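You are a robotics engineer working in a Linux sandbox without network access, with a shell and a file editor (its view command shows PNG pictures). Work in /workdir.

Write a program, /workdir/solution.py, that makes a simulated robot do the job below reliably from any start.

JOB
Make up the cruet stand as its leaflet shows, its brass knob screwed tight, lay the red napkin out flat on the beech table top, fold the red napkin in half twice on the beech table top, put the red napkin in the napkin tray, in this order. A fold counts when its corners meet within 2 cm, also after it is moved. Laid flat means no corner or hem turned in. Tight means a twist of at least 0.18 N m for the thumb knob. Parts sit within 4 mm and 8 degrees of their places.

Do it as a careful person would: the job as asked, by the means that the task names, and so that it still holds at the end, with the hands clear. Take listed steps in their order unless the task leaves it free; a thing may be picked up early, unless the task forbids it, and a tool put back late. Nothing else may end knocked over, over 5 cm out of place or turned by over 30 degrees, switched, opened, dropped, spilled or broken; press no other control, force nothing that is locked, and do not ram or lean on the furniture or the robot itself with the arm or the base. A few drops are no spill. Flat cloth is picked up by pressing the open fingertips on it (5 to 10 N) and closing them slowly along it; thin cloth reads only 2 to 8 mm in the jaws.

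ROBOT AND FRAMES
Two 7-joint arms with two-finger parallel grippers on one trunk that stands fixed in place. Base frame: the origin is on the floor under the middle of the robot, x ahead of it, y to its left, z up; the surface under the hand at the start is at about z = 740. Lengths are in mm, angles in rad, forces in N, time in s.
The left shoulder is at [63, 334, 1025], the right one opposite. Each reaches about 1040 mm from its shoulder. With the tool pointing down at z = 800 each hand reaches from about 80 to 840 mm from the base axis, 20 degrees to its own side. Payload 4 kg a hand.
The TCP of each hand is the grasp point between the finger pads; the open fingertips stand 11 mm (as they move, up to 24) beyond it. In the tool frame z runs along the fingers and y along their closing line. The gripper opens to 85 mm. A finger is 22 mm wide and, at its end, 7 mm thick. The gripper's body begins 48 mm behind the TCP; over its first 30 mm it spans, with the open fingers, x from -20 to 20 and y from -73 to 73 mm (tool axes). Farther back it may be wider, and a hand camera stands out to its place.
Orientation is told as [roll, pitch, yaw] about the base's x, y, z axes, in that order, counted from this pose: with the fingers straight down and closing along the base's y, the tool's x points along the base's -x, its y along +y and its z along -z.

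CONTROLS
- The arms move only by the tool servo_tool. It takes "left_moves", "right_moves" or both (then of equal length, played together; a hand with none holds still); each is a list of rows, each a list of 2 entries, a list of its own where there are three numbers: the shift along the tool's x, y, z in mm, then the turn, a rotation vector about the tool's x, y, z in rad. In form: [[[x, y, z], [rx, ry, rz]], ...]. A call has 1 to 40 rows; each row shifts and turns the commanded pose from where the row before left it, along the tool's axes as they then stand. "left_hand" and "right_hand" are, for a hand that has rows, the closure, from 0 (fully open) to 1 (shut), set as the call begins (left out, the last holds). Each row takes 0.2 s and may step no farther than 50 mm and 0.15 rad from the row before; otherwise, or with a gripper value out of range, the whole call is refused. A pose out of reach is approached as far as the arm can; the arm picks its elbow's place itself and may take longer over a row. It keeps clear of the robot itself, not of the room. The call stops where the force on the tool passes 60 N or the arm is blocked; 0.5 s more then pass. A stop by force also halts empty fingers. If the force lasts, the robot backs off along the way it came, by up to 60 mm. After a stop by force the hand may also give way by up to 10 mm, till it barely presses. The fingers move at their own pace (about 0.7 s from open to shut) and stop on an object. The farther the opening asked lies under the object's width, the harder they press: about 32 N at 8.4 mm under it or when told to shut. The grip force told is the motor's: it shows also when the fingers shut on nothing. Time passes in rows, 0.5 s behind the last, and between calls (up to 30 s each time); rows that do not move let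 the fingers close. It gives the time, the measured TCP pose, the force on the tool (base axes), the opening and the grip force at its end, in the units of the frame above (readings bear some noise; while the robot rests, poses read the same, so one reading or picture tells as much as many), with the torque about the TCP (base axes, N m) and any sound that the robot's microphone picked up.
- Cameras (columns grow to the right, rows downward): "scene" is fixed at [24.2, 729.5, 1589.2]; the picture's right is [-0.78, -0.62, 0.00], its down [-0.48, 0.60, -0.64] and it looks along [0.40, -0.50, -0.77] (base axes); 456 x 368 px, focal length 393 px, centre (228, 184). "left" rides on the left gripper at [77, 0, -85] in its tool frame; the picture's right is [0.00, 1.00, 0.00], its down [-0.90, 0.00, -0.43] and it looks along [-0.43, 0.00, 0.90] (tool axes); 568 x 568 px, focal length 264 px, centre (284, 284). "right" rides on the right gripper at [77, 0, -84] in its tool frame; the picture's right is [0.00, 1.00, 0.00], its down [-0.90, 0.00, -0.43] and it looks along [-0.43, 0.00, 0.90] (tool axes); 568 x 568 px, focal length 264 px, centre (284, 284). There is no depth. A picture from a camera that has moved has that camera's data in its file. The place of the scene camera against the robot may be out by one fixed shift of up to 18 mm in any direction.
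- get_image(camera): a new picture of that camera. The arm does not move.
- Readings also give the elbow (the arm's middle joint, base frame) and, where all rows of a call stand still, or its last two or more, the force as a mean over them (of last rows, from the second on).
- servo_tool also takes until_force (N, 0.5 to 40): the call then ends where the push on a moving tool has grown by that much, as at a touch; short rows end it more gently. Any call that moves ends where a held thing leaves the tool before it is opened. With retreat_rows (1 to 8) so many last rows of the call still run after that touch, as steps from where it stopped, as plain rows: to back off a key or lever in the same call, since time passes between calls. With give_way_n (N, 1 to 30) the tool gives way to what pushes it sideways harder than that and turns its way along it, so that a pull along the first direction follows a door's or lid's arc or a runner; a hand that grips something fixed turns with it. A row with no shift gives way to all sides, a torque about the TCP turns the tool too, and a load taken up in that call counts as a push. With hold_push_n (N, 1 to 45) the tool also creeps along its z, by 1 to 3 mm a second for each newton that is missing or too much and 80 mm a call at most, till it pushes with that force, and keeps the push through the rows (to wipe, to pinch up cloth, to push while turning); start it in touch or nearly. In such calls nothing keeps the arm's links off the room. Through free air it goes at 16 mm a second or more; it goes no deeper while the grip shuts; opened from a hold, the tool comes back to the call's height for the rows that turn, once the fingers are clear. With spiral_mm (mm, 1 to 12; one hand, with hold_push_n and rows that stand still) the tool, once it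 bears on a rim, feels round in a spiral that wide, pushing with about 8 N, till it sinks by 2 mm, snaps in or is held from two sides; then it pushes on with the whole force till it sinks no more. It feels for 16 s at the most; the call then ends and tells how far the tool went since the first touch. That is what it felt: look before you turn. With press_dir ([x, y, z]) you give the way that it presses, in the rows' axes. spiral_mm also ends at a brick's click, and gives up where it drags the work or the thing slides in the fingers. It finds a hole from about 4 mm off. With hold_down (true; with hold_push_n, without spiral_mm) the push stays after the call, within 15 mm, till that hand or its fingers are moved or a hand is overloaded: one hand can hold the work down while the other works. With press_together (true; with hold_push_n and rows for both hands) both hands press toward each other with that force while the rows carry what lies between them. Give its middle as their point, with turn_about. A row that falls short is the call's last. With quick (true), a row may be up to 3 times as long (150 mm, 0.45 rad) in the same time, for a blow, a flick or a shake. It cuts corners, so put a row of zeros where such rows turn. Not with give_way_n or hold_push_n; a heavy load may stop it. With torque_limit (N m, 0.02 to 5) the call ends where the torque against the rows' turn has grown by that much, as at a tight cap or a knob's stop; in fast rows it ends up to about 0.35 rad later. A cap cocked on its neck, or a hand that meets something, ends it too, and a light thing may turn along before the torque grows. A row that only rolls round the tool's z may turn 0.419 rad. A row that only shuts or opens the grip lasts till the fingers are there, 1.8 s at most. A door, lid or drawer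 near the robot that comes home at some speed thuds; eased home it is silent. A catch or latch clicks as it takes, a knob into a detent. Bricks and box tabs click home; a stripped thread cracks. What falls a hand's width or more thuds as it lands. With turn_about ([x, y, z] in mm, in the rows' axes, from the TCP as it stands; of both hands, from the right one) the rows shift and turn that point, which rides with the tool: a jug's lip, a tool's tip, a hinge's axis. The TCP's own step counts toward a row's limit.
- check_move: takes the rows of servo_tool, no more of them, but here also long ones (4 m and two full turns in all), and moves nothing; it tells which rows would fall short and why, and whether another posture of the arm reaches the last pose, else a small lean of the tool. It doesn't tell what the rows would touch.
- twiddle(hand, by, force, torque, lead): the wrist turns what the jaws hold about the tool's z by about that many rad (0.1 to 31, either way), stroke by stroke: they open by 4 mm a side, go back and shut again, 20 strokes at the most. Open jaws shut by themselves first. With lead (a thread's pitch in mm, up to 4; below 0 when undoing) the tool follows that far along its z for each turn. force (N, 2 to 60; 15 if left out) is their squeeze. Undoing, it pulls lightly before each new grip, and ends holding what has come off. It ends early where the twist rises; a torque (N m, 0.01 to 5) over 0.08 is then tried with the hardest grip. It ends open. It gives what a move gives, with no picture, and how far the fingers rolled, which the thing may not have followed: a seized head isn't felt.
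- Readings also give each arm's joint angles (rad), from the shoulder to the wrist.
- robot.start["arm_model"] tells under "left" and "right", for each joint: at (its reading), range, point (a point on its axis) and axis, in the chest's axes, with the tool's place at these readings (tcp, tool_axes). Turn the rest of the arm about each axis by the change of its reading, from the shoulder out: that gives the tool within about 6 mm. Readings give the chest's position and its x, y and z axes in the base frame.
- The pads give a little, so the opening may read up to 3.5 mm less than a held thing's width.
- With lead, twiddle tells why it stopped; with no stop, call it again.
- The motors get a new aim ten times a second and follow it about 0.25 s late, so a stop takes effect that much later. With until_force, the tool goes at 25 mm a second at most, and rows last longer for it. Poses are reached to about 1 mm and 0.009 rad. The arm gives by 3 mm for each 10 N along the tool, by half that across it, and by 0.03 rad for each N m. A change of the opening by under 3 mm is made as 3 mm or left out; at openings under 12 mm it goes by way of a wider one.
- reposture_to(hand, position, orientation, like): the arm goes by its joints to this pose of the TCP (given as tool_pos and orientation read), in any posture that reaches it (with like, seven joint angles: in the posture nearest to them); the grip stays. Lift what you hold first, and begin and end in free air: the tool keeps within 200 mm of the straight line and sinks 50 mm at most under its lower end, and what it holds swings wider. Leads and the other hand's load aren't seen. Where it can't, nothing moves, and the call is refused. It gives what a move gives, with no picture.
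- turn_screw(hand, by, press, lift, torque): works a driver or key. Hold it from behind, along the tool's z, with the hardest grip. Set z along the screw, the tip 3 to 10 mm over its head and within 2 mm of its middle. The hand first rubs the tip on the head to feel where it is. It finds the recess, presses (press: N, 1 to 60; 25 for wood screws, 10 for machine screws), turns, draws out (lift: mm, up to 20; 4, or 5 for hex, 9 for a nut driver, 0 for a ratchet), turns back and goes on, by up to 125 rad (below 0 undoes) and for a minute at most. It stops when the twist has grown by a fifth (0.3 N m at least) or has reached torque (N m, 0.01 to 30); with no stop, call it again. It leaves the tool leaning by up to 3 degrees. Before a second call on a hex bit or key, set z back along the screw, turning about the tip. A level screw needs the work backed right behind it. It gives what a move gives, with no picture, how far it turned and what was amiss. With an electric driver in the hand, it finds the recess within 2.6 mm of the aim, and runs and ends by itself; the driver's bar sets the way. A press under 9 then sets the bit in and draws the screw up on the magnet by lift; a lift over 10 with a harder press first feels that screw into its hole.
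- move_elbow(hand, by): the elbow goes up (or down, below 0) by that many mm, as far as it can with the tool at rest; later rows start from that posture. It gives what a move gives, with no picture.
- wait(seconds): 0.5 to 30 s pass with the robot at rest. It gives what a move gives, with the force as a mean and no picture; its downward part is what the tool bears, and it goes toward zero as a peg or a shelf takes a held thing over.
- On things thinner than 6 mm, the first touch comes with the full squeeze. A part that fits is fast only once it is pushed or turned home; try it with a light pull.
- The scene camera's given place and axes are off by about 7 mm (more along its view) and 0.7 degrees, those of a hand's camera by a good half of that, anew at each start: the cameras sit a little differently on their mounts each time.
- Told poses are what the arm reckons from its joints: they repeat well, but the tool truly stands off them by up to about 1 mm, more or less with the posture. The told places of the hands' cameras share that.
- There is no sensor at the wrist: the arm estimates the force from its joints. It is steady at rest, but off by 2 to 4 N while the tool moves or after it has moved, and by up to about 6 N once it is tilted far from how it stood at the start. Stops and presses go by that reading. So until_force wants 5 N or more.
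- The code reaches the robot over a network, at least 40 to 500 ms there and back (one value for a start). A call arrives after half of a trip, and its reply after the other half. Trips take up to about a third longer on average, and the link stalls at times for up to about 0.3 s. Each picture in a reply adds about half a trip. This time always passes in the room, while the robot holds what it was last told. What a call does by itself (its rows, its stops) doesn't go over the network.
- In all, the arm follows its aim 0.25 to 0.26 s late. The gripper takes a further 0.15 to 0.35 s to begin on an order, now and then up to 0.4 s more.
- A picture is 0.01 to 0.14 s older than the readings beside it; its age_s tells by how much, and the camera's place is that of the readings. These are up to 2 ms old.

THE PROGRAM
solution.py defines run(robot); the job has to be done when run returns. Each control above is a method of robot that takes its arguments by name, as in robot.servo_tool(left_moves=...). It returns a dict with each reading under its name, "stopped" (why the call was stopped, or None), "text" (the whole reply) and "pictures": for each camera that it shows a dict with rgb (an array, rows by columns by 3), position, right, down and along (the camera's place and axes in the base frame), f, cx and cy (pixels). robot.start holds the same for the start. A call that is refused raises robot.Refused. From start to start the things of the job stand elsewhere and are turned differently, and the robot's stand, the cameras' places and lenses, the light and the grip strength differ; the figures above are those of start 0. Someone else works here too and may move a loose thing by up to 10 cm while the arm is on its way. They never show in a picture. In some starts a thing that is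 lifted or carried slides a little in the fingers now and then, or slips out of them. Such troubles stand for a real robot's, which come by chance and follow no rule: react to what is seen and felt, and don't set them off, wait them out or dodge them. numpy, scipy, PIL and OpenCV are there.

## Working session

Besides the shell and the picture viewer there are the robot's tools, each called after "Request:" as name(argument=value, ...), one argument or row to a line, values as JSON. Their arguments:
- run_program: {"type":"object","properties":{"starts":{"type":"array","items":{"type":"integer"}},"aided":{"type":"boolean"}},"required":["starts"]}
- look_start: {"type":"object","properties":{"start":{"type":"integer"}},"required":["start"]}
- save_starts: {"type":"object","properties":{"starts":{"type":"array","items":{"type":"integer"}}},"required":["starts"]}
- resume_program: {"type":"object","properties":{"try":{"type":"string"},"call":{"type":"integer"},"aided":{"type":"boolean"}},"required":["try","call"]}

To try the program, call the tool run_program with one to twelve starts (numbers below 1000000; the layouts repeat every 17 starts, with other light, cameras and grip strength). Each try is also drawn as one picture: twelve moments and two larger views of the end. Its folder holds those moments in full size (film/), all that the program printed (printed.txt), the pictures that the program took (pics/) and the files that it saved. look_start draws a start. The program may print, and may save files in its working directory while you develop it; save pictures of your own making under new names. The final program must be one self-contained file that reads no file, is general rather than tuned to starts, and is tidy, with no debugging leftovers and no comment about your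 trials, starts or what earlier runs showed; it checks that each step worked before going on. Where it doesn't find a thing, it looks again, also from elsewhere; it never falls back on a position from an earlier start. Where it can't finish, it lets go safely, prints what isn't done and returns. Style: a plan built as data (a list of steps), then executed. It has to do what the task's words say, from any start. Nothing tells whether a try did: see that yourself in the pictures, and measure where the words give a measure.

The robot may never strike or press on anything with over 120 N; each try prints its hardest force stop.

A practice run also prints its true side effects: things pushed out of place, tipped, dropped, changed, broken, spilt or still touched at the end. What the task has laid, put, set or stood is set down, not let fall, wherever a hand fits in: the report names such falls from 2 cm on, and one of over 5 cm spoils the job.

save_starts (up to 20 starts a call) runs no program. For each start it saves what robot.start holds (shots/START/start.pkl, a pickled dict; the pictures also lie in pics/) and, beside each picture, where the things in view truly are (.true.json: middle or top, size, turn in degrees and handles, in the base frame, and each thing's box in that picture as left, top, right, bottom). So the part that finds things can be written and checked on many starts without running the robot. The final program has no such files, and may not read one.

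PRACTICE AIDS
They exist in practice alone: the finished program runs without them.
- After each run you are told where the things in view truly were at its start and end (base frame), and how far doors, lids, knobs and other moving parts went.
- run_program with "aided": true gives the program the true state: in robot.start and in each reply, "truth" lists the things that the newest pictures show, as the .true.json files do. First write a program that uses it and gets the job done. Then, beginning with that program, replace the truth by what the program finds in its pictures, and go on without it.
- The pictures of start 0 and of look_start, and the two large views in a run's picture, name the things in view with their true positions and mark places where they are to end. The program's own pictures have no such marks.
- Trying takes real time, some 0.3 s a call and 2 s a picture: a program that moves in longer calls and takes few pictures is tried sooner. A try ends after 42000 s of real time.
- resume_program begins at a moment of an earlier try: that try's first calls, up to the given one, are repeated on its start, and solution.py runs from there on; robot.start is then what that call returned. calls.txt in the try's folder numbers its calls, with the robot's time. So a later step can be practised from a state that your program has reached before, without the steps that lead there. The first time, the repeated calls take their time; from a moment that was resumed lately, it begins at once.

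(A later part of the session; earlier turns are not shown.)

```bash
cd /workdir; cat src/h_napkin.py; cat exp/k3.py; cat src/y_plan.py; cat exp/full.py
```

```text
# ---------------------------------------------------------------- the napkin's steps

class Napkin:
    """Spreading, folding and stowing the napkin."""

    def __init__(self, place, cruet):
        self.place, self.body, self.cruet = place, place.body, cruet
        self.hands = ClothHands(place)
        self.tray = self.basket = self.spot = None
        self.surveys = 0

    # ---- looking

    def survey(self):
        """Find the tray and the basket, and choose the spot on the beech top with the most room."""
        place = self.place
        aside = 45 * heading(2.4 * self.surveys) * min(self.surveys, 1)
        self.surveys += 1
        self.body.heeds_losses = False
        place.park("left")
        views = [place.view_from("right", aside + [x, y, 1060], down(0, lean))
                 for x, y, lean in ((420, -350, 0), (420, -50, 0), (600, -50, 0.2), (600, -350, 0.2))]
        if self.spot is None:
            calibrate(place.eyes["right"], views)
        self.tray, self.basket = (find_box(views, kind, place.table) for kind in (TRAY, BASKET))
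        spots = mesh(max(place.table.front + 180, 480) + np.arange(0, 30, 10),
                     place.table.left - np.arange(340, 560, 5), LYING).reshape(-1, 3)
        cloud = self.obstacles()
        room = (np.abs(spots[:, None, :2] - cloud[None, cloud[:, 2] < 790, :2]) - [30, 0]).max(2).min(1)
        self.spot = spots[np.argmax(np.minimum(room, 225) - 0.15 * np.abs(spots[:, 1]))]

    def obstacles(self):
        return np.vstack([self.tray.cloud(), self.basket.cloud(), self.cruet.obstacles(None)[::3]])

    def look(self):
        """The napkin as it shows from over the work spot, else from other sides."""
        self.hands.part()
        self.place.park("left")
        views = [self.place.view_from("right", at(self.spot, 1040), TOOL_DOWN)]
        for aside in ([120, -220, 0], [-60, -220, 0], [0, 120, 0], None):
            try:
                cloth = Cloth(views, self.spot, 480)
                if cloth.is_whole() or aside is None:
                    return cloth
            except Failed:
                if aside is None:
                    raise
            views.append(self.place.view_from("right", at(self.spot + aside, 1060), down(0, 0.2 * (aside[0] > 0))))

    # ---- spreading

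    def draw_out(self):
        """Drag the napkin from the basket onto the work spot by a bit of it that lies in a corner."""
        place, hands, hand = self.place, self.hands, "right"
        yaw = bearing(self.basket.middle - self.body.arms[hand].shoulder)
        views = [place.view_from(hand, at(self.basket.middle - 110 * heading(yaw), 930), down(yaw, 0.25))]
        basket = self.basket = find_box(views, BASKET, place.table)
        heap, goal = Cloth(views, basket.middle, 170, BASKET.floor + 8), self.spot + [-135, 165, 0]
        corner = min((basket.point(BASKET.half * signs, BASKET.floor) for signs in itertools.product((1, -1), repeat=2)),
                     key=lambda point: apart(point, goal - 65 * LEFTWARD))
        closing = basket.axes[:, 1]
        axes, rim = hands.level_axes(hand, corner, closing), basket.cloud()
        spots = heap.plane[::3, ::3].reshape(-1, 3) + UP * (11 * abs(axes[2, 0]) - 8)
        spots = spots[np.all([heap.covers(spots + by * closing) for by in (-20, 0, 20)], 0) & (basket.outside_by(spots) < -12)]
        point = next((spot for spot in spots[np.argsort(np.linalg.norm(spots - corner, axis=1))]
                      if clearance(*tips_at(spot, axes, 36), 36, rim) > 7), None)
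        if point is None:
            raise Failed("the fingers find no place to take the napkin in the basket")
        hands.pinch(heap, {hand: point}, closing, {hand: axes}, 36)
        self.drag(hand, point, closing, goal)

    def drag(self, hand, point, closing, goal):
        """Draw the pinched napkin over any rim in its way to a point of the table, and let go."""
        hands, way, axes = self.hands, unit(at(goal - point, 0)), self.body.aim[hand][1]
        turned = turn(UP * wrap(2 * (bearing(way) - bearing(closing))) / 2) @ down(bearing(axes[:, 1]) - np.pi / 2)
        hands.lead({hand: at(point, 815)}, {hand: axes})
        for stop in (at(point + min(120, apart(point, goal) / 2) * way, 815),
                     at(goal - min(100, apart(point, goal) / 3) * way, 775), at(goal, TABLE + 10)):
            hands.lead({hand: stop}, {hand: turned})
        hands.holding = ()
        self.body.jaws(hand, 40)
        hands.rise([hand], 80)

    def has_room(self, points):
        """Whether both hands can pinch at {hand: point}."""
        line, cloud = unit(points["left"] - points["right"]), self.obstacles()
        poses = {h: self.hands.reaching(h, points[h], axes, 48) for h, axes in self.hands.facing(line).items()}
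        return apart(*points.values()) > 170 and all(
            points[h][0] > self.place.table.front + 12 and abs(pose[1][2, 1]) < 0.05 and pose[1][2, 2] < -0.93
            and clearance(*pose, 48, cloud) > 6 for h, pose in poses.items())

    def holds(self, cloth):
        """Two points to lift the napkin by: neighbouring corners if any show, else tips far apart.

        Hung from opposite corners it would fold onto itself, so a lone corner is taken some way along its edge."""
        options = []
        for first, second in itertools.permutations(cloth.peaks(), 2):
            gap, points = apart(first.point, second.point), [p.point + 36 * p.inward for p in (first, second)]
            line = unit(second.point - first.point)
            if (first.likeness > 0.45 or cloth.area > 0.65 * SIDE ** 2) and 0.45 < first.inward @ line < 0.9 and 250 < gap < 345:
                inward = 10 * across(line) * np.sign(across(line) @ first.inward)
                options.append((1000 + 200 * (first.likeness + second.likeness) - abs(gap - SIDE) / 2,
                                [first.point + inward + 35 * line, second.point + inward - 35 * line]))
            elif first.likeness > 0.65 and gap > 345:
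                for sign in (1, -1):
                    edge, inward = (turn(UP * side * np.pi / 4) @ first.inward for side in (sign, -sign))
                    length = apart(first.point, cloth.edge(first.point + 12 * first.inward, edge))
                    options.append((gap + length, [first.point + np.clip(length - 22, 21, 105) * edge + 26 * inward, points[1]]))
            options.append((gap, points))
        self.hands.yaw = np.pi / 2
        for _, points in sorted(options, key=lambda option: -option[0]):
            points = dict(zip(HANDS, sorted(points, key=lambda point: -point[1])))
            if apart(*points.values()) > 0.6 * max(apart(*p) for _, p in options) and self.has_room(points):
                return points
        return None

    def gather(self, cloth):
        """Drag the napkin onto the work spot with one hand, by the bit nearest to where that is to end."""
        goal, cloud = self.spot + [-135, 165, 0], self.obstacles()
        for peak in sorted(cloth.peaks(), key=lambda peak: apart(peak.point, goal) - 1000 * (apart(peak.point, goal) > 150)):
            point, hand = peak.point + 30 * peak.inward, "left" if peak.point[1] > self.spot[1] + 80 else "right"
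            axes = self.hands.level_axes(hand, point, peak.inward)
            if point[0] > self.place.table.front + 12 and min(box.outside_by(point) for box in (self.tray, self.basket)) > 0 \
                    and clearance(*tips_at(point, axes, 48), 48, cloud) > 6:
                self.place.park("right" if hand == "left" else "left")
                self.hands.pinch(cloth, {hand: point}, peak.inward, {hand: axes})
                return self.drag(hand, point, peak.inward, goal if apart(point, goal) > 150 else self.spot + [100, -100, 0])
        raise Failed("the fingers find no place to take the napkin")

    def shake_out(self, cloth, points):
        """Lift the napkin by two points, pull it taut between them and draw it down onto the work spot."""
        hands, line = self.hands, unit(points["left"] - points["right"])
        middle, span = np.mean(list(points.values()), 0), apart(*points.values())
        way = AHEAD * np.sign(across(line) @ (cloth.middle - middle))
        hands.pinch(cloth, points, line, hands.facing(line))
        hands.carry(middle, line, span, TABLE + 110)
        hands.carry(self.spot, LEFTWARD, span, TABLE + 335, 30)
        span = hands.tauten(self.spot, TABLE + 335)
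        hang = np.interp(span, [240, 340], [SIDE - 25, 235])
        start = self.spot - way * (hang - 90) + LEFTWARD * max(span / 2 - 130, 0)
        start[0] = max(start[0], 305)
        for along, height in ((0, hang + 30), (25, hang - 25), (0.46 * hang, 0.58 * hang), (hang - 30, 60),
                              (hang + 20, 26), (hang + 55, 10)):
            hands.carry(start + along * way, LEFTWARD, span, TABLE + height, 20)
        hands.unpinch(LEFTWARD)

    def lay_flat(self):
        for _ in range(9):
            cloth = self.look()
            points = self.holds(cloth)
            DEV(self, "look", 1, cloth, points)
            if cloth.is_flat():
                return
            if np.mean(self.basket.outside_by(cloth.outline) < 10) > 0.6:
                self.draw_out()
            elif points:
                self.shake_out(cloth, points)
            else:
                self.gather(cloth)
        raise Failed("the napkin would not lie flat")

    # ---- folding

    def fold_once(self):
        """Lift the near hem, lay the other half down with its hem toward the robot, and bring the held one back onto it."""
        hands, cloth = self.hands, self.look()
        ahead, left = cloth.directions()
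        corners = {hand: cloth.corner(-ahead, sign * left) for hand, sign in SIDES.items()}
        line, inward = crosswise(corners, ahead)
        points = {hand: corners[hand] - 35 * sign * line + 10 * inward for hand, sign in SIDES.items()}
        hands.yaw = -np.pi / 2
        hands.pinch(cloth, points, line, hands.facing(line))
        span = apart(*points.values()) - 12
        start = at([max(self.place.table.front + 45, 345), min(self.spot[1], self.tray.cloud()[:, 1].max() + 205)], LYING)
        hands.carry(sum(points.values()) / 2 + 40 * inward, line, span, TABLE + 110)
        hands.carry(start + 40 * AHEAD, LEFTWARD, span, TABLE + 325, 30)
        span = hands.tauten(start, TABLE + 325)
        for along, height in ((0, 305), (25, 255), (135, 180)):
            hands.carry(start + along * AHEAD, LEFTWARD, span, TABLE + height, 20)
        DEV(self, "trailing", 2)
        goals = {hand: start + 60 * AHEAD + sign * SIDE / 2 * LEFTWARD for hand, sign in SIDES.items()}
        for stops in (((165, 140), (120, 115), (70, 72)), ((32, 32), (10, 12))):
            goals = {hand: Cloth([self.place.look(hand)], goals[hand], 140).corner(-AHEAD, sign * LEFTWARD)
                     for hand, sign in SIDES.items()}
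            log(">>   goals", *(g.round().astype(int).tolist() for g in goals.values()))
            line, inward = crosswise(goals, AHEAD)
            for along, height in stops:
                hands.carry(sum(goals.values()) / 2 + along * inward + 3 * line, line, span, TABLE + height, min(height, 20))
            DEV(self, "over", 2)
        hands.unpinch(line)
        DEV(self, "strip", 1, self.look())

    def fold_twice(self):
        """Take the right end of the strip near its corners and turn it over onto the left end."""
        hands, hand, cloth, inset = self.hands, "left", self.look(), 42
        ahead, left = cloth.directions()
        right_end, left_end = ({h: cloth.corner(way, sign * ahead) for h, sign in SIDES.items()} for way in (-left, left))
        (first_line, outward), (line, way) = crosswise(right_end, -left), crosswise(left_end, left)
        edge = cloth.edge(right_end["right"] + inset * first_line - 25 * outward, outward)
        end = at(left_end["right"] + inset * line - TAB * way, TABLE + 18)

        def axes(share, lean):
            return turn(across(way) * lean) @ down(bearing(first_line + share * (line - first_line)) + np.pi)

        cloud = self.cruet.obstacles(None)
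        lean = next((lean for lean in (0.7, 0.6, 0.5, 0.4, 0.3)
                     if clearance(*tips_at(end + 15 * way, axes(1, lean)), 30, cloud) > 8), 0.2)
        log(">>   lean", lean)
        self.place.park("right")
        hands.scoop(cloth, {hand: edge}, outward, {hand: axes(0, 0)}, 2)
        DEV(self, "scooped")
        start = hands.tips(hand)
        for share, height, leaned in ((0.08, 30, 0), (0.5, 0.43 * apart(start, end), 0.5), (0.8, 70, 0.9), (0.94, 40, 1), (1, 18, 1)):
            hands.lead({hand: at(start + share * (end - start), TABLE + height)}, {hand: axes(share, leaned * lean)})
        DEV(self, "down")
        hands.slip_out(hand, way, TABLE + 8)
        DEV(self, "packet", 1, self.look())

    # ---- stowing

    def stow(self):
        """Draw the folded napkin by its spine over the tray's rim, low, so that its layers stay together."""
        hands, hand, cloth = self.hands, "right", self.look()
        self.tray = find_box([self.place.view_from(hand, at(self.tray.middle, 1040), TOOL_DOWN)], TRAY, self.place.table)
        line, outward = crosswise({h: cloth.corner(-LEFTWARD, s * AHEAD) for h, s in SIDES.items()}, -LEFTWARD)
        hands.scoop(cloth, {hand: cloth.edge(cloth.middle, outward)}, outward, {hand: down(bearing(line))}, 4, 66)
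        DEV(self, "scooped")
        yaw = wrap(4 * self.tray.angle) / 4
        way = heading(yaw - np.pi / 2)
        hands.lead({hand: hands.tips(hand) + 25 * outward + 30 * UP}, {hand: down(bearing(line))})
        for along, height in ((-160, 55), (-50, 60), (25, 45), (35, 12)):
            hands.lead({hand: self.tray.middle + along * way + height * UP}, {hand: down(yaw)})
            DEV(self, "drag")
        hands.holding = ()
        self.body.jaws(hand, 40)
        hands.rise([hand], 100)
        DEV(self, "stowed", 1, Cloth([self.place.view_from(hand, at(self.tray.middle, 1000), TOOL_DOWN)], self.tray.middle, 200, TRAY.floor + 6))

    def let_go(self):
        """Lower what the hands still hold onto the table, and draw them clear."""
        body, hands = self.body, self.hands
        body.play({hand: [body.aim[hand]] * 3 for hand in HANDS})
        holding, hands.holding = [hand for hand in hands.holding if 0.8 <= body.width(hand) < 15], ()
        if len(holding) == 1 and apart(*map(hands.tips, HANDS)) < 400:
            hands.part()
            self.place.park("left" if holding == ["right"] else "right")
        if holding:
            here = {hand: hands.tips(hand) for hand in holding}
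            middle, axes = np.mean(list(here.values()), 0), {hand: body.aim[hand][1] for hand in holding}
            for goal, height in ((self.spot + 60 * AHEAD, max(middle[2], 820)), (self.spot - 100 * AHEAD, TABLE + 18)):
                hands.lead({h: at(p - middle + goal, height) for h, p in here.items()}, axes)
        hands.assume(dict(body.aim), 50)
        hands.rise(HANDS, 60)
        hands.part()
        for hand in HANDS:
            self.place.withdraw(hand)
DEVCAMS.update(down='lr',swept='lr')
VERB[0]=2
def across_axes(line): return {'left':down(bearing(line)),'right':down(bearing(line)+np.pi)}
def brush(self,ahead,level,tab,low=4):
    held,axes={h:at(self.tips(h),level) for h in self.holding},{h:self.body.aim[h][1] for h in self.holding}; self.holding=()
    for inner,height,step in ((-6,4,4),(4,4,4),(14,9,4),(tab-12,7,5),(tab+4,low,5),(tab+4,60,20)):
        self.assume(*stance(held,ahead,axes,inner,inner+40,height),step); DEV(self,'swept' if inner>tab and height<20 else f'u{inner:.0f}_{height}')
ClothHands.brush=brush
def fold1(self,cloth,inset=38,tab=40,shift=7):
    hands,body=self.hands,self.body; ahead,left=cloth.directions()
    corners={k:cloth.corner(-ahead,s*left) for k,s in SIDES.items()}
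    line,outward=crosswise(corners,-ahead); hands.facing=across_axes
    edges={h:cloth.edge(corners[h]-s*inset*line-25*outward,outward) for h,s in SIDES.items()}
    hands.scoop(cloth,edges,outward,hands.facing(line),1); DEV(self,'scooped')
    held=[hands.tips(h) for h in HANDS]; start,span=np.mean(held,0),apart(*held)
    spine=at([max(self.place.table.front+30,340),cloth.middle[1]],LYING)
    hands.carry(start,line,span,TABLE+30)
    hands.carry(spine-15*AHEAD,LEFTWARD,span,TABLE+135,15); DEV(self,'pulled')
    goals={h:spine+159*AHEAD+s*159*LEFTWARD for h,s in SIDES.items()}
    for stops in (((110,95),(70,66)),((54,34),(tab,10))):
        goals={h:Cloth([self.place.look(h)],goals[h],140).corner(AHEAD,s*LEFTWARD) for h,s in SIDES.items()}
        log('>> goals',*(g.round().tolist() for g in goals.values()))
        line,ahead=crosswise(goals,AHEAD)
        for back,height in stops:
            hands.carry(sum(goals.values())/2-back*ahead+shift*line,line,span,TABLE+2+height,15)
        DEV(self,'down' if back==tab else f'b{back}')
    hands.brush(ahead,TABLE+4,tab)
def run(robot):
    nk,b=resumed(robot,'094')
    fold1(nk,nk.look())
    cl=nk.look(); DEV(nk,'strip',1,cl)


# ---------------------------------------------------------------- the plan

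Step = collections.namedtuple("Step", "name action recover")
TRIES = 4


def make_plan(cruet, napkin):
    def fitting(shape):
        return functools.partial(cruet.fit, shape)

    stand_steps = [("find the cruet stand and its parts", cruet.survey),
                   ("put the post over the rod", fitting(POST)),
                   ("start the knob on the thread", cruet.start_knob),
                   ("screw the knob down", cruet.tighten_knob),
                   ("bring the wells within reach", cruet.bring_stand_in_reach),
                   *((f"put the {shape.name} in its well", fitting(shape)) for shape in BOTTLES),
                   ("make room on the beech top", cruet.clear_stand_away),
                   ("make sure the knob is tight", cruet.tighten_knob),
                   ("check the cruet stand", cruet.check)]
    napkin_steps = [("find the tray and the basket", napkin.survey),
                    ("lay the napkin out flat", napkin.lay_flat),
                    ("fold the napkin in half", napkin.fold_once),
                    ("fold the napkin in half again", napkin.fold_twice),
                    ("put the napkin in the tray", napkin.stow)]
    return ([Step(*step, cruet.let_go) for step in stand_steps] + [Step(*step, napkin.let_go) for step in napkin_steps])


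def carry_out(step):
    """Try a step till it has worked, with the hands freed after each failure."""
    for _ in range(TRIES):
        try:
            log("== STEP", step.name, _n[0])
            step.action()
            return True
        except Failed as trouble:
            print(f"Trouble with '{step.name}': {trouble}")
            log("!! FAILED", trouble)
        try:
            step.recover()
        except Failed as trouble:
            print(f"Trouble while letting go: {trouble}")
    return False


def run(robot):
    place = Workplace(robot)
    cruet = Cruet(place)
    plan = make_plan(cruet, Napkin(place, cruet))
    for index, step in enumerate(plan):
        if not carry_out(step):
            print("Not done:", "; ".join(left.name for left in plan[index:]))
            return
    print("All steps are done.")
VERB[0]=2
DEVCAMS.update(trailing='s')
T0=_time.time(); CAP=50*60
_lg=Body.call
def _capped(self,control,**a):
    if _time.time()-T0>CAP: log('!! TIME CAP'); raise SystemExit
    return _lg(self,control,**a)
Body.call=_capped
_co=carry_out
def carry_out(step):
    r=_co(step); log(f'>> == {step.name}: {r} call {_n[0]} real {(_time.time()-T0)/60:.0f} min') if 'napkin' in step.name or 'check' in step.name or not r else None; return r
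TRIES=3
```

```bash
cd /workdir; cat exp/dv2.py src/z_dev.py; cat src/d_place.py; cat src/f_boxes.py; cat gl.sh mm.sh lg.sh
```

```text
# dev hooks for the integrated program
VERB=[1]
KN2={}
def nap(b):
    t=thing(b,'red napkin')
    if t: KN2['n']=t
    return KN2.get('n')
def corners(b): return np.array(nap(b)['own_corners'])
_s=[0]
def save(im,name):
    _s[0]+=1; cv2.imwrite(f's{_s[0]:02d}_{name}.png',im[:,:,::-1])
def snap(b,name,cam='scene',c=(520,60)):
    p=pic(b,cam); im=p['rgb']
    if cam=='scene':
        v=at(c,830)-p['position']; u=int(p['cx']+p['f']*(v@p['right'])/(v@p['along'])); w=int(p['cy']+p['f']*(v@p['down'])/(v@p['along']))
        im=cv2.resize(cv2.copyMakeBorder(im,130,130,130,130,0)[w:w+260,u:u+260],(520,520),interpolation=cv2.INTER_CUBIC)
    save(im,name)
_vinit=View.__init__
def _v2(self,picture,*a): _vinit(self,picture,*a); self.rgb=np.ascontiguousarray(picture['rgb'])
View.__init__=_v2
def spread(C): return int(max(np.linalg.norm(p-q) for p in C for q in C))
def brief(C):
    I=lambda v:np.round(v).astype(int).tolist()
    if spread(C)<75:
        o=np.argsort(C[:,2]); H=C*[1,1,0]
        return 'order',''.join(map(str,o)),I(C[o[0]]),I(C[o[1:]]-C[o[0]]),'SPREAD',spread(C),spread(H)
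    for a,b,c,d in ((0,1,3,2),(0,3,1,2)):
        if max(np.linalg.norm(C[a]-C[b]),np.linalg.norm(C[c]-C[d]))<75:
            out=[]
            for i,j in sorted(((a,b),(c,d)),key=lambda p:-C[p[0]][1]):
                if C[i][2]>C[j][2]: i,j=j,i
                out+=[f'{i}{j}',I(C[i]),I(C[j]-C[i])]
            return out
    return (I(C),)
def shot(nk,cl,name,marks=(),half=260,c=None):
    b=nk.body; c=nk.spot+[30,0,0] if c is None else c; g=(np.arange(400)-199.5)*half/200
    P=mesh(c[0]-g,c[1]-g,cl.level); im=np.zeros((400,400,3),np.uint8)
    for v in cl.views[::-1]:
        px=v.project(P).astype(np.float32); m=v.sees(P)>0.5
        im[m]=cv2.remap(v.rgb,px[...,0],px[...,1],cv2.INTER_CUBIC)[m]
    uv=lambda k:(int(200+(c[1]-k[1])*200/half),int(200+(c[0]-k[0])*200/half))
    C=corners(b); pk=cl.peaks()
    for i,k in enumerate(C): cv2.circle(im,uv(k),2,(0,255,255),-1); cv2.putText(im,str(i),(uv(k)[0]+4,uv(k)[1]-4),0,.45,(0,255,255),1)
    for k in marks: cv2.drawMarker(im,uv(k),(0,255,0),cv2.MARKER_CROSS,12,2)
    for p in pk: cv2.putText(im,f'{p.likeness*10:.0f}',uv(p.point-18*p.inward),0,.5,(255,255,255),2)
    cv2.putText(im,f"{_os.path.basename(_os.getcwd())[-8:]} #{_n[0]} {nap(b)['lies_open']} a{cl.area/SIDE**2:.2f}",(4,392),0,.55,(0,255,0),2)
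    save(im,name); log(f'>> {name} call',_n[0],'t',b.now['time_s'],'open',nap(b)['lies_open'],'area',round(cl.area/SIDE**2,3),*brief(C))
def keep(nk):
    w,c=nk.place,nk.cruet
    _pickle.dump(dict(eyes={h:(e.mount,e.beech) for h,e in w.eyes.items()},table=dict(w.table.__dict__),stand=(c.stand.middle,c.stand.angle,c.stand.tints),board=c.board,
       boxes=[(x.middle,x.angle) for x in (nk.tray,nk.basket)],spot=nk.spot),open('state.pkl','wb'))
DEVCAMS={}
def DEV(o,tag,level=1,cloth=None,points=None):
    if cloth is not None:
        keep(o); return shot(o,cloth,tag,list((points or {}).values()),*((130,cloth.middle) if cloth.area<0.33*SIDE**2 and tag!='look' else ()))
    if not hasattr(o,'body'): return log('>>  ',tag)
    b=o.body
    if level>VERB[0] and tag not in DEVCAMS: return log('>>  ',tag) if level<3 else None
    for h in DEVCAMS.get(tag,''): snap(b,tag+h,{'l':'left','r':'right','s':'scene'}[h])
    if not DEVCAMS.get(tag): pic(b,'scene')
    C=corners(b); hs=getattr(o,'hands',o)
    log(f'>>   {tag:8s} #{_n[0]}',*brief(C),'tips',[(hs.tips(h).round().astype(int).tolist(),b.width(h)) for h in HANDS])
def resumed(robot,run):
    import glob
    w=Workplace(robot); st=_pickle.load(open(glob.glob(f'/workdir/runs/{run}*/state.pkl')[0],'rb'))
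    for h,(m,be) in st['eyes'].items(): w.eyes[h].mount,w.eyes[h].beech=m,be
    w.table=Table.__new__(Table); w.table.__dict__.update(st['table'])
    c=Cruet(w); c.stand=Stand(*st['stand']); c.board=st['board']; c.fitted=list(SHAPES)
    nk=Napkin(w,c); w.body.heeds_losses=False
    if 'boxes' in st: nk.tray,nk.basket=[Box(k,*a) for k,a in zip((TRAY,BASKET),st['boxes'])]; nk.spot=st['spot']
    return nk,w.body
def oblique(nk,name,p,frm,h='right',dist=150,lean=0.8):
    """view of point p from the side `frm` (bearing)"""
    b=nk.body; R=down(frm,-lean); cam=at(p+dist*heading(frm),TABLE+135); pos=cam-R@np.array([77,0,-85.])
    nk.place.travel(h,pos,down(frm),opening=85); b.go(h,at(pos,pos[2]+30),R); v=nk.place.look(h); u=v.project(at(p,748)).astype(int)
    im=cv2.copyMakeBorder(v.rgb,100,100,100,100,0)[u[1]+20:u[1]+180,u[0]+20:u[0]+180]; save(cv2.resize(im,(400,400),interpolation=cv2.INTER_CUBIC),name)
    b.go(h,at(pos,900),down(frm))

# ---- development aids
import time as _time, json as _json, pickle as _pickle, os as _os
_call=Body.call
_n=[0]
def log(*a):
    with open('log.txt','a') as f: _print(*a,file=f)
import builtins as _b
_print=_b.print
def _logged(self,control,**a):
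    t=_time.time(); r=_call(self,control,**a); _n[0]+=1
    hs=[h for h in HANDS if h+'_moves' in a or a.get('hand')==h]
    if control=='get_image':
        if SAVE_PICS:
            c=dict(r['pictures'][a['camera']]); c['png']=cv2.imencode('.png',c.pop('rgb'))[1]
            with open('data.pkl','ab') as f: _pickle.dump(dict(n=_n[0],cam=a['camera'],pic=c,truth=r.get('truth'),tag=TAG[0],now={k:v for k,v in self.now.items() if k.startswith(('left_','right_'))}),f)
        n=[t for t in (r.get('truth') or []) if t['name']=='red napkin']
        if DEV_LOG: log(f'#{_n[0]}   pic',a['camera'],*([n[0].get('own_corners'),n[0].get('lies_open')] if n else []))
        return r
    extra={k:str(v)[:150] for k,v in r.items() if not k.startswith(('left_','right_','chest','left joints','right joints','stopped')) and k not in('text','truth','pictures','time_s')}
    if DEV_LOG and 'time_s' in r: log(f"#{_n[0]} {r['time_s']} {control[:5]}",*[f"{h[0].upper()}{len(a.get(h+'_moves',[]))} {np.round(r[h+'_tool_pos'],1).tolist()} {np.round(r[h+'_orientation'],2).tolist()} q{np.round(r[h+'_joint angles'][3:],1).tolist()} F{np.round(r[h+'_wrist_force']).astype(int).tolist()} w{r[h+'_grip_width']} g{r[h+'_grip_force']}" for h in hs],(r['stopped'] or '')[:75],f'[{_time.time()-t:.0f}s]',extra or '')
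    return r
DEV_LOG=True
SAVE_PICS=True
TAG=['']
Body.call=_logged
_init=Body.__init__
def _init2(self,robot):
    if 'arm_model' not in robot.start:
        robot.start['arm_model']=_pickle.load(open('/workdir/shots/0/start.pkl','rb'))['arm_model']
    if 'left_tool_pos' not in robot.start: robot.start.update(robot.wait(seconds=0.5))
    _init(self,robot)
Body.__init__=_init2
def thing(b,name):
    for t in b.now.get('truth') or []:
        if t['name']==name and 'centre' in t: return t
def pic(b,c): return b.call('get_image',camera=c)['pictures'][c]
def DEV(*a): pass


# ---------------------------------------------------------------- the workplace

CLEAR = ROD_TOP + 24
PARKED = {"left": np.array([400.0, 420.0, 1080.0]), "right": np.array([400.0, -420.0, 1080.0])}


class Workplace:
    """The robot at the table: looking, and crossing the table above all that stands on it."""

    def __init__(self, robot):
        self.body = Body(robot)
        self.eyes = {hand: Eye() for hand in HANDS}
        self.table = None

    def look(self, hand):
        picture = self.body.call("get_image", camera=hand)["pictures"][hand]
        return View(picture, self.eyes[hand], self.body.pose(hand), self.body.width(hand))

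    def travel(self, hand, position, axes, level=CLEAR + 14, opening=None, then=()):
        """Rise to a level and cross to above a position; the hand turns only well back from the leaflet."""
        body = self.body
        here, start_axes = body.aim[hand]
        start, end = at(here, max(here[2], level)), at(position, max(position[2], level))

        def kept_back(point):
            limit = self.table.leaflet_foot - 40 + 0.37 * (point[2] - 900) if self.table else np.inf
            return np.r_[min(point[0], limit), point[1:]] if point[2] < 1040 else point

        for point, wanted, crossing in ((start, start_axes, False), (kept_back(start), start_axes, False),
                                        (kept_back(end), axes, True), (end, axes, False)):
            if crossing or np.linalg.norm(point - body.aim[hand][0]) > 1:
                body.go(hand, point, body.leaning(hand, point, wanted, 0.985), unwind=crossing,
                        opening=opening if crossing else None, then=[(position, axes), *then])

    def view_from(self, hand, position, axes):
        self.travel(hand, position, axes, opening=FULL_OPENING)
        return self.look(hand)

    def lower(self, hand, position, axes, force=10):
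        """Go down to a pose, feeling for things in the way."""
        for _ in range(3):
            before = self.body.pose(hand)[0]
            if not self.body.go(hand, position, axes, step=20, until_force=force):
                return
            if np.linalg.norm(self.body.pose(hand)[0] - before) < 6:
                break
        raise Failed(f"something is in the way of the {hand} hand")

    def withdraw(self, hand):
        """Raise an empty hand clear of the table, whatever posture it was left in."""
        position = self.body.aim[hand][0]
        try:
            self.travel(hand, position, self.body.aim[hand][1], CLEAR + 60)
            self.travel(hand, position, TOOL_DOWN, CLEAR + 60, opening=FULL_OPENING)
        except OutOfReach:
            self.body.untangle(hand)

    def park(self, hand):
        self.travel(hand, PARKED[hand], TOOL_DOWN)


# ---------------------------------------------------------------- the napkin tray and the linen basket

class Box:
    """An open box on the table: the middle of its floor, its heading, and its half sizes along and across that."""

    def __init__(self, kind, middle, angle):
        self.kind, self.middle, self.angle = kind, at(middle, kind.floor), angle
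        self.axes = turn(UP * angle)

    def local(self, points):
        return ((points - self.middle) @ self.axes)[..., :2]

    def point(self, local, z):
        return at(self.middle + self.axes[:, :2] @ local, z)

    def outside_by(self, points):
        return (np.abs(self.local(points)) - self.kind.half).max(-1)

    def cloud(self):
        """Points along the rim."""
        corners = np.array([self.point(self.kind.half * s, self.kind.rim) for s in ((1, 1), (-1, 1), (-1, -1), (1, -1))])
        return np.vstack([np.linspace(corners[index - 1], corners[index], 50) for index in range(4)])

    def edges(self, view, like):
        """The silhouette in a view: the foot of each wall that faces the camera, the rim of the others."""
        points, tangents = [], []
        for index, sign in itertools.product((0, 1), (1, -1)):
            facing = sign * like.local(view.camera()[0])[index] > self.kind.half[index]
            reach = self.kind.half[1 - index] - 25
            middle = at(self.middle + sign * self.kind.half[index] * self.axes[:, index], TABLE if facing else self.kind.rim)
            points.append(middle + np.outer(np.linspace(-reach, reach, 14), self.axes[:, 1 - index]))
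            tangents.append(np.tile(self.axes[:, 1 - index], (14, 1)))
        return view.contour(np.vstack(points), np.vstack(tangents), coloured=True)


BoxKind = collections.namedtuple("BoxKind", "name half rim floor tints")
TRAY = BoxKind("napkin tray", np.array([118.0, 118.0]), 768.0, 745.0, ("tray",))
BASKET = BoxKind("linen basket", np.array([85.0, 120.0]), 776.0, 755.0, ("white", "grey", "red"))


def find_box(views, kind, table):
    """Search the right half of the table for a box of this kind."""
    xs, ys = table.front + np.arange(-40, 740, 4.0), table.left + np.arange(-1040, -380, 4.0)
    plane = mesh(xs, ys, kind.rim)
    filled = np.maximum(np.max([mean_tint(views, tint, plane) for tint in kind.tints], 0), 0)
    filled *= (plane[..., 1] > table.left - TABLE_LENGTH) & (plane[..., 0] > table.front)
    beech = np.maximum(mean_tint(views, "beech", plane) - filled, 0)
    patch, tries = mesh(*[np.arange(-192, 193, 4.0)] * 2, 0), []
    for angle in np.radians(np.arange(-90, 90, 3) if np.ptp(kind.half) else np.arange(-45, 45, 3)):
        beyond = Box(kind, [0, 0], angle).outside_by(patch)
        face, border = beyond < 0, (beyond > 6) & (beyond < 26)
        inside = cv2.filter2D((filled - beech).astype(np.float32), -1, face / face.sum(), borderType=cv2.BORDER_CONSTANT)
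        around = cv2.filter2D((beech - filled).astype(np.float32), -1, border / border.sum(), borderType=cv2.BORDER_CONSTANT)
        score = np.sqrt(np.maximum(inside, 0) * np.maximum(around, 0))
        i, j = np.unravel_index(score.argmax(), score.shape)
        tries.append((score[i, j], xs[i], ys[j], angle))
    score, *pose = max(tries)
    if score < 0.15:
        raise Failed(f"the {kind.name} was not found")
    rough = Box(kind, pose, pose[2])
    pose, fitting = fit_edges(lambda x: [Box(kind, x, x[2]).edges(view, rough) for view in views], pose,
                              np.array([20, 20, 0.3]), (7, 4, 2))
    return Box(kind, pose, pose[2])
#!/bin/bash
# gl.sh RUNPREFIX [pattern]: the marked lines of the logs
for d in /workdir/runs/$1*; do echo "## $(basename $d)"; grep -h "${2:-^>>\|^!!}" $d/log.txt | sed 's/, /,/g' | cut -c1-${3:-190}; done
#!/bin/bash
# mm.sh RUN cols scale [name filter]: montage, hand pictures cropped
cd /workdir; rm -f v/a.png; python3 m.py v/a.png ${2:-4} ${3:-0.8} $(for f in runs/$1*/s[0-9]*$4*.png; do case $f in *[lr].png) echo $f@84,100,484,500;; *) echo $f;; esac; done)
#!/bin/bash
# compact log of a run: lg.sh RUN from to
d=$(ls -d /workdir/runs/$1*|head -1); sed -n "${2:-1},${3:-999}p" $d/log.txt | sed 's/ q\[[^]]*\]//g; s/servo //; s/\.[0-9]\([],]\)/\1/g; s/, /,/g' | cut -c1-${4:-200}
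```

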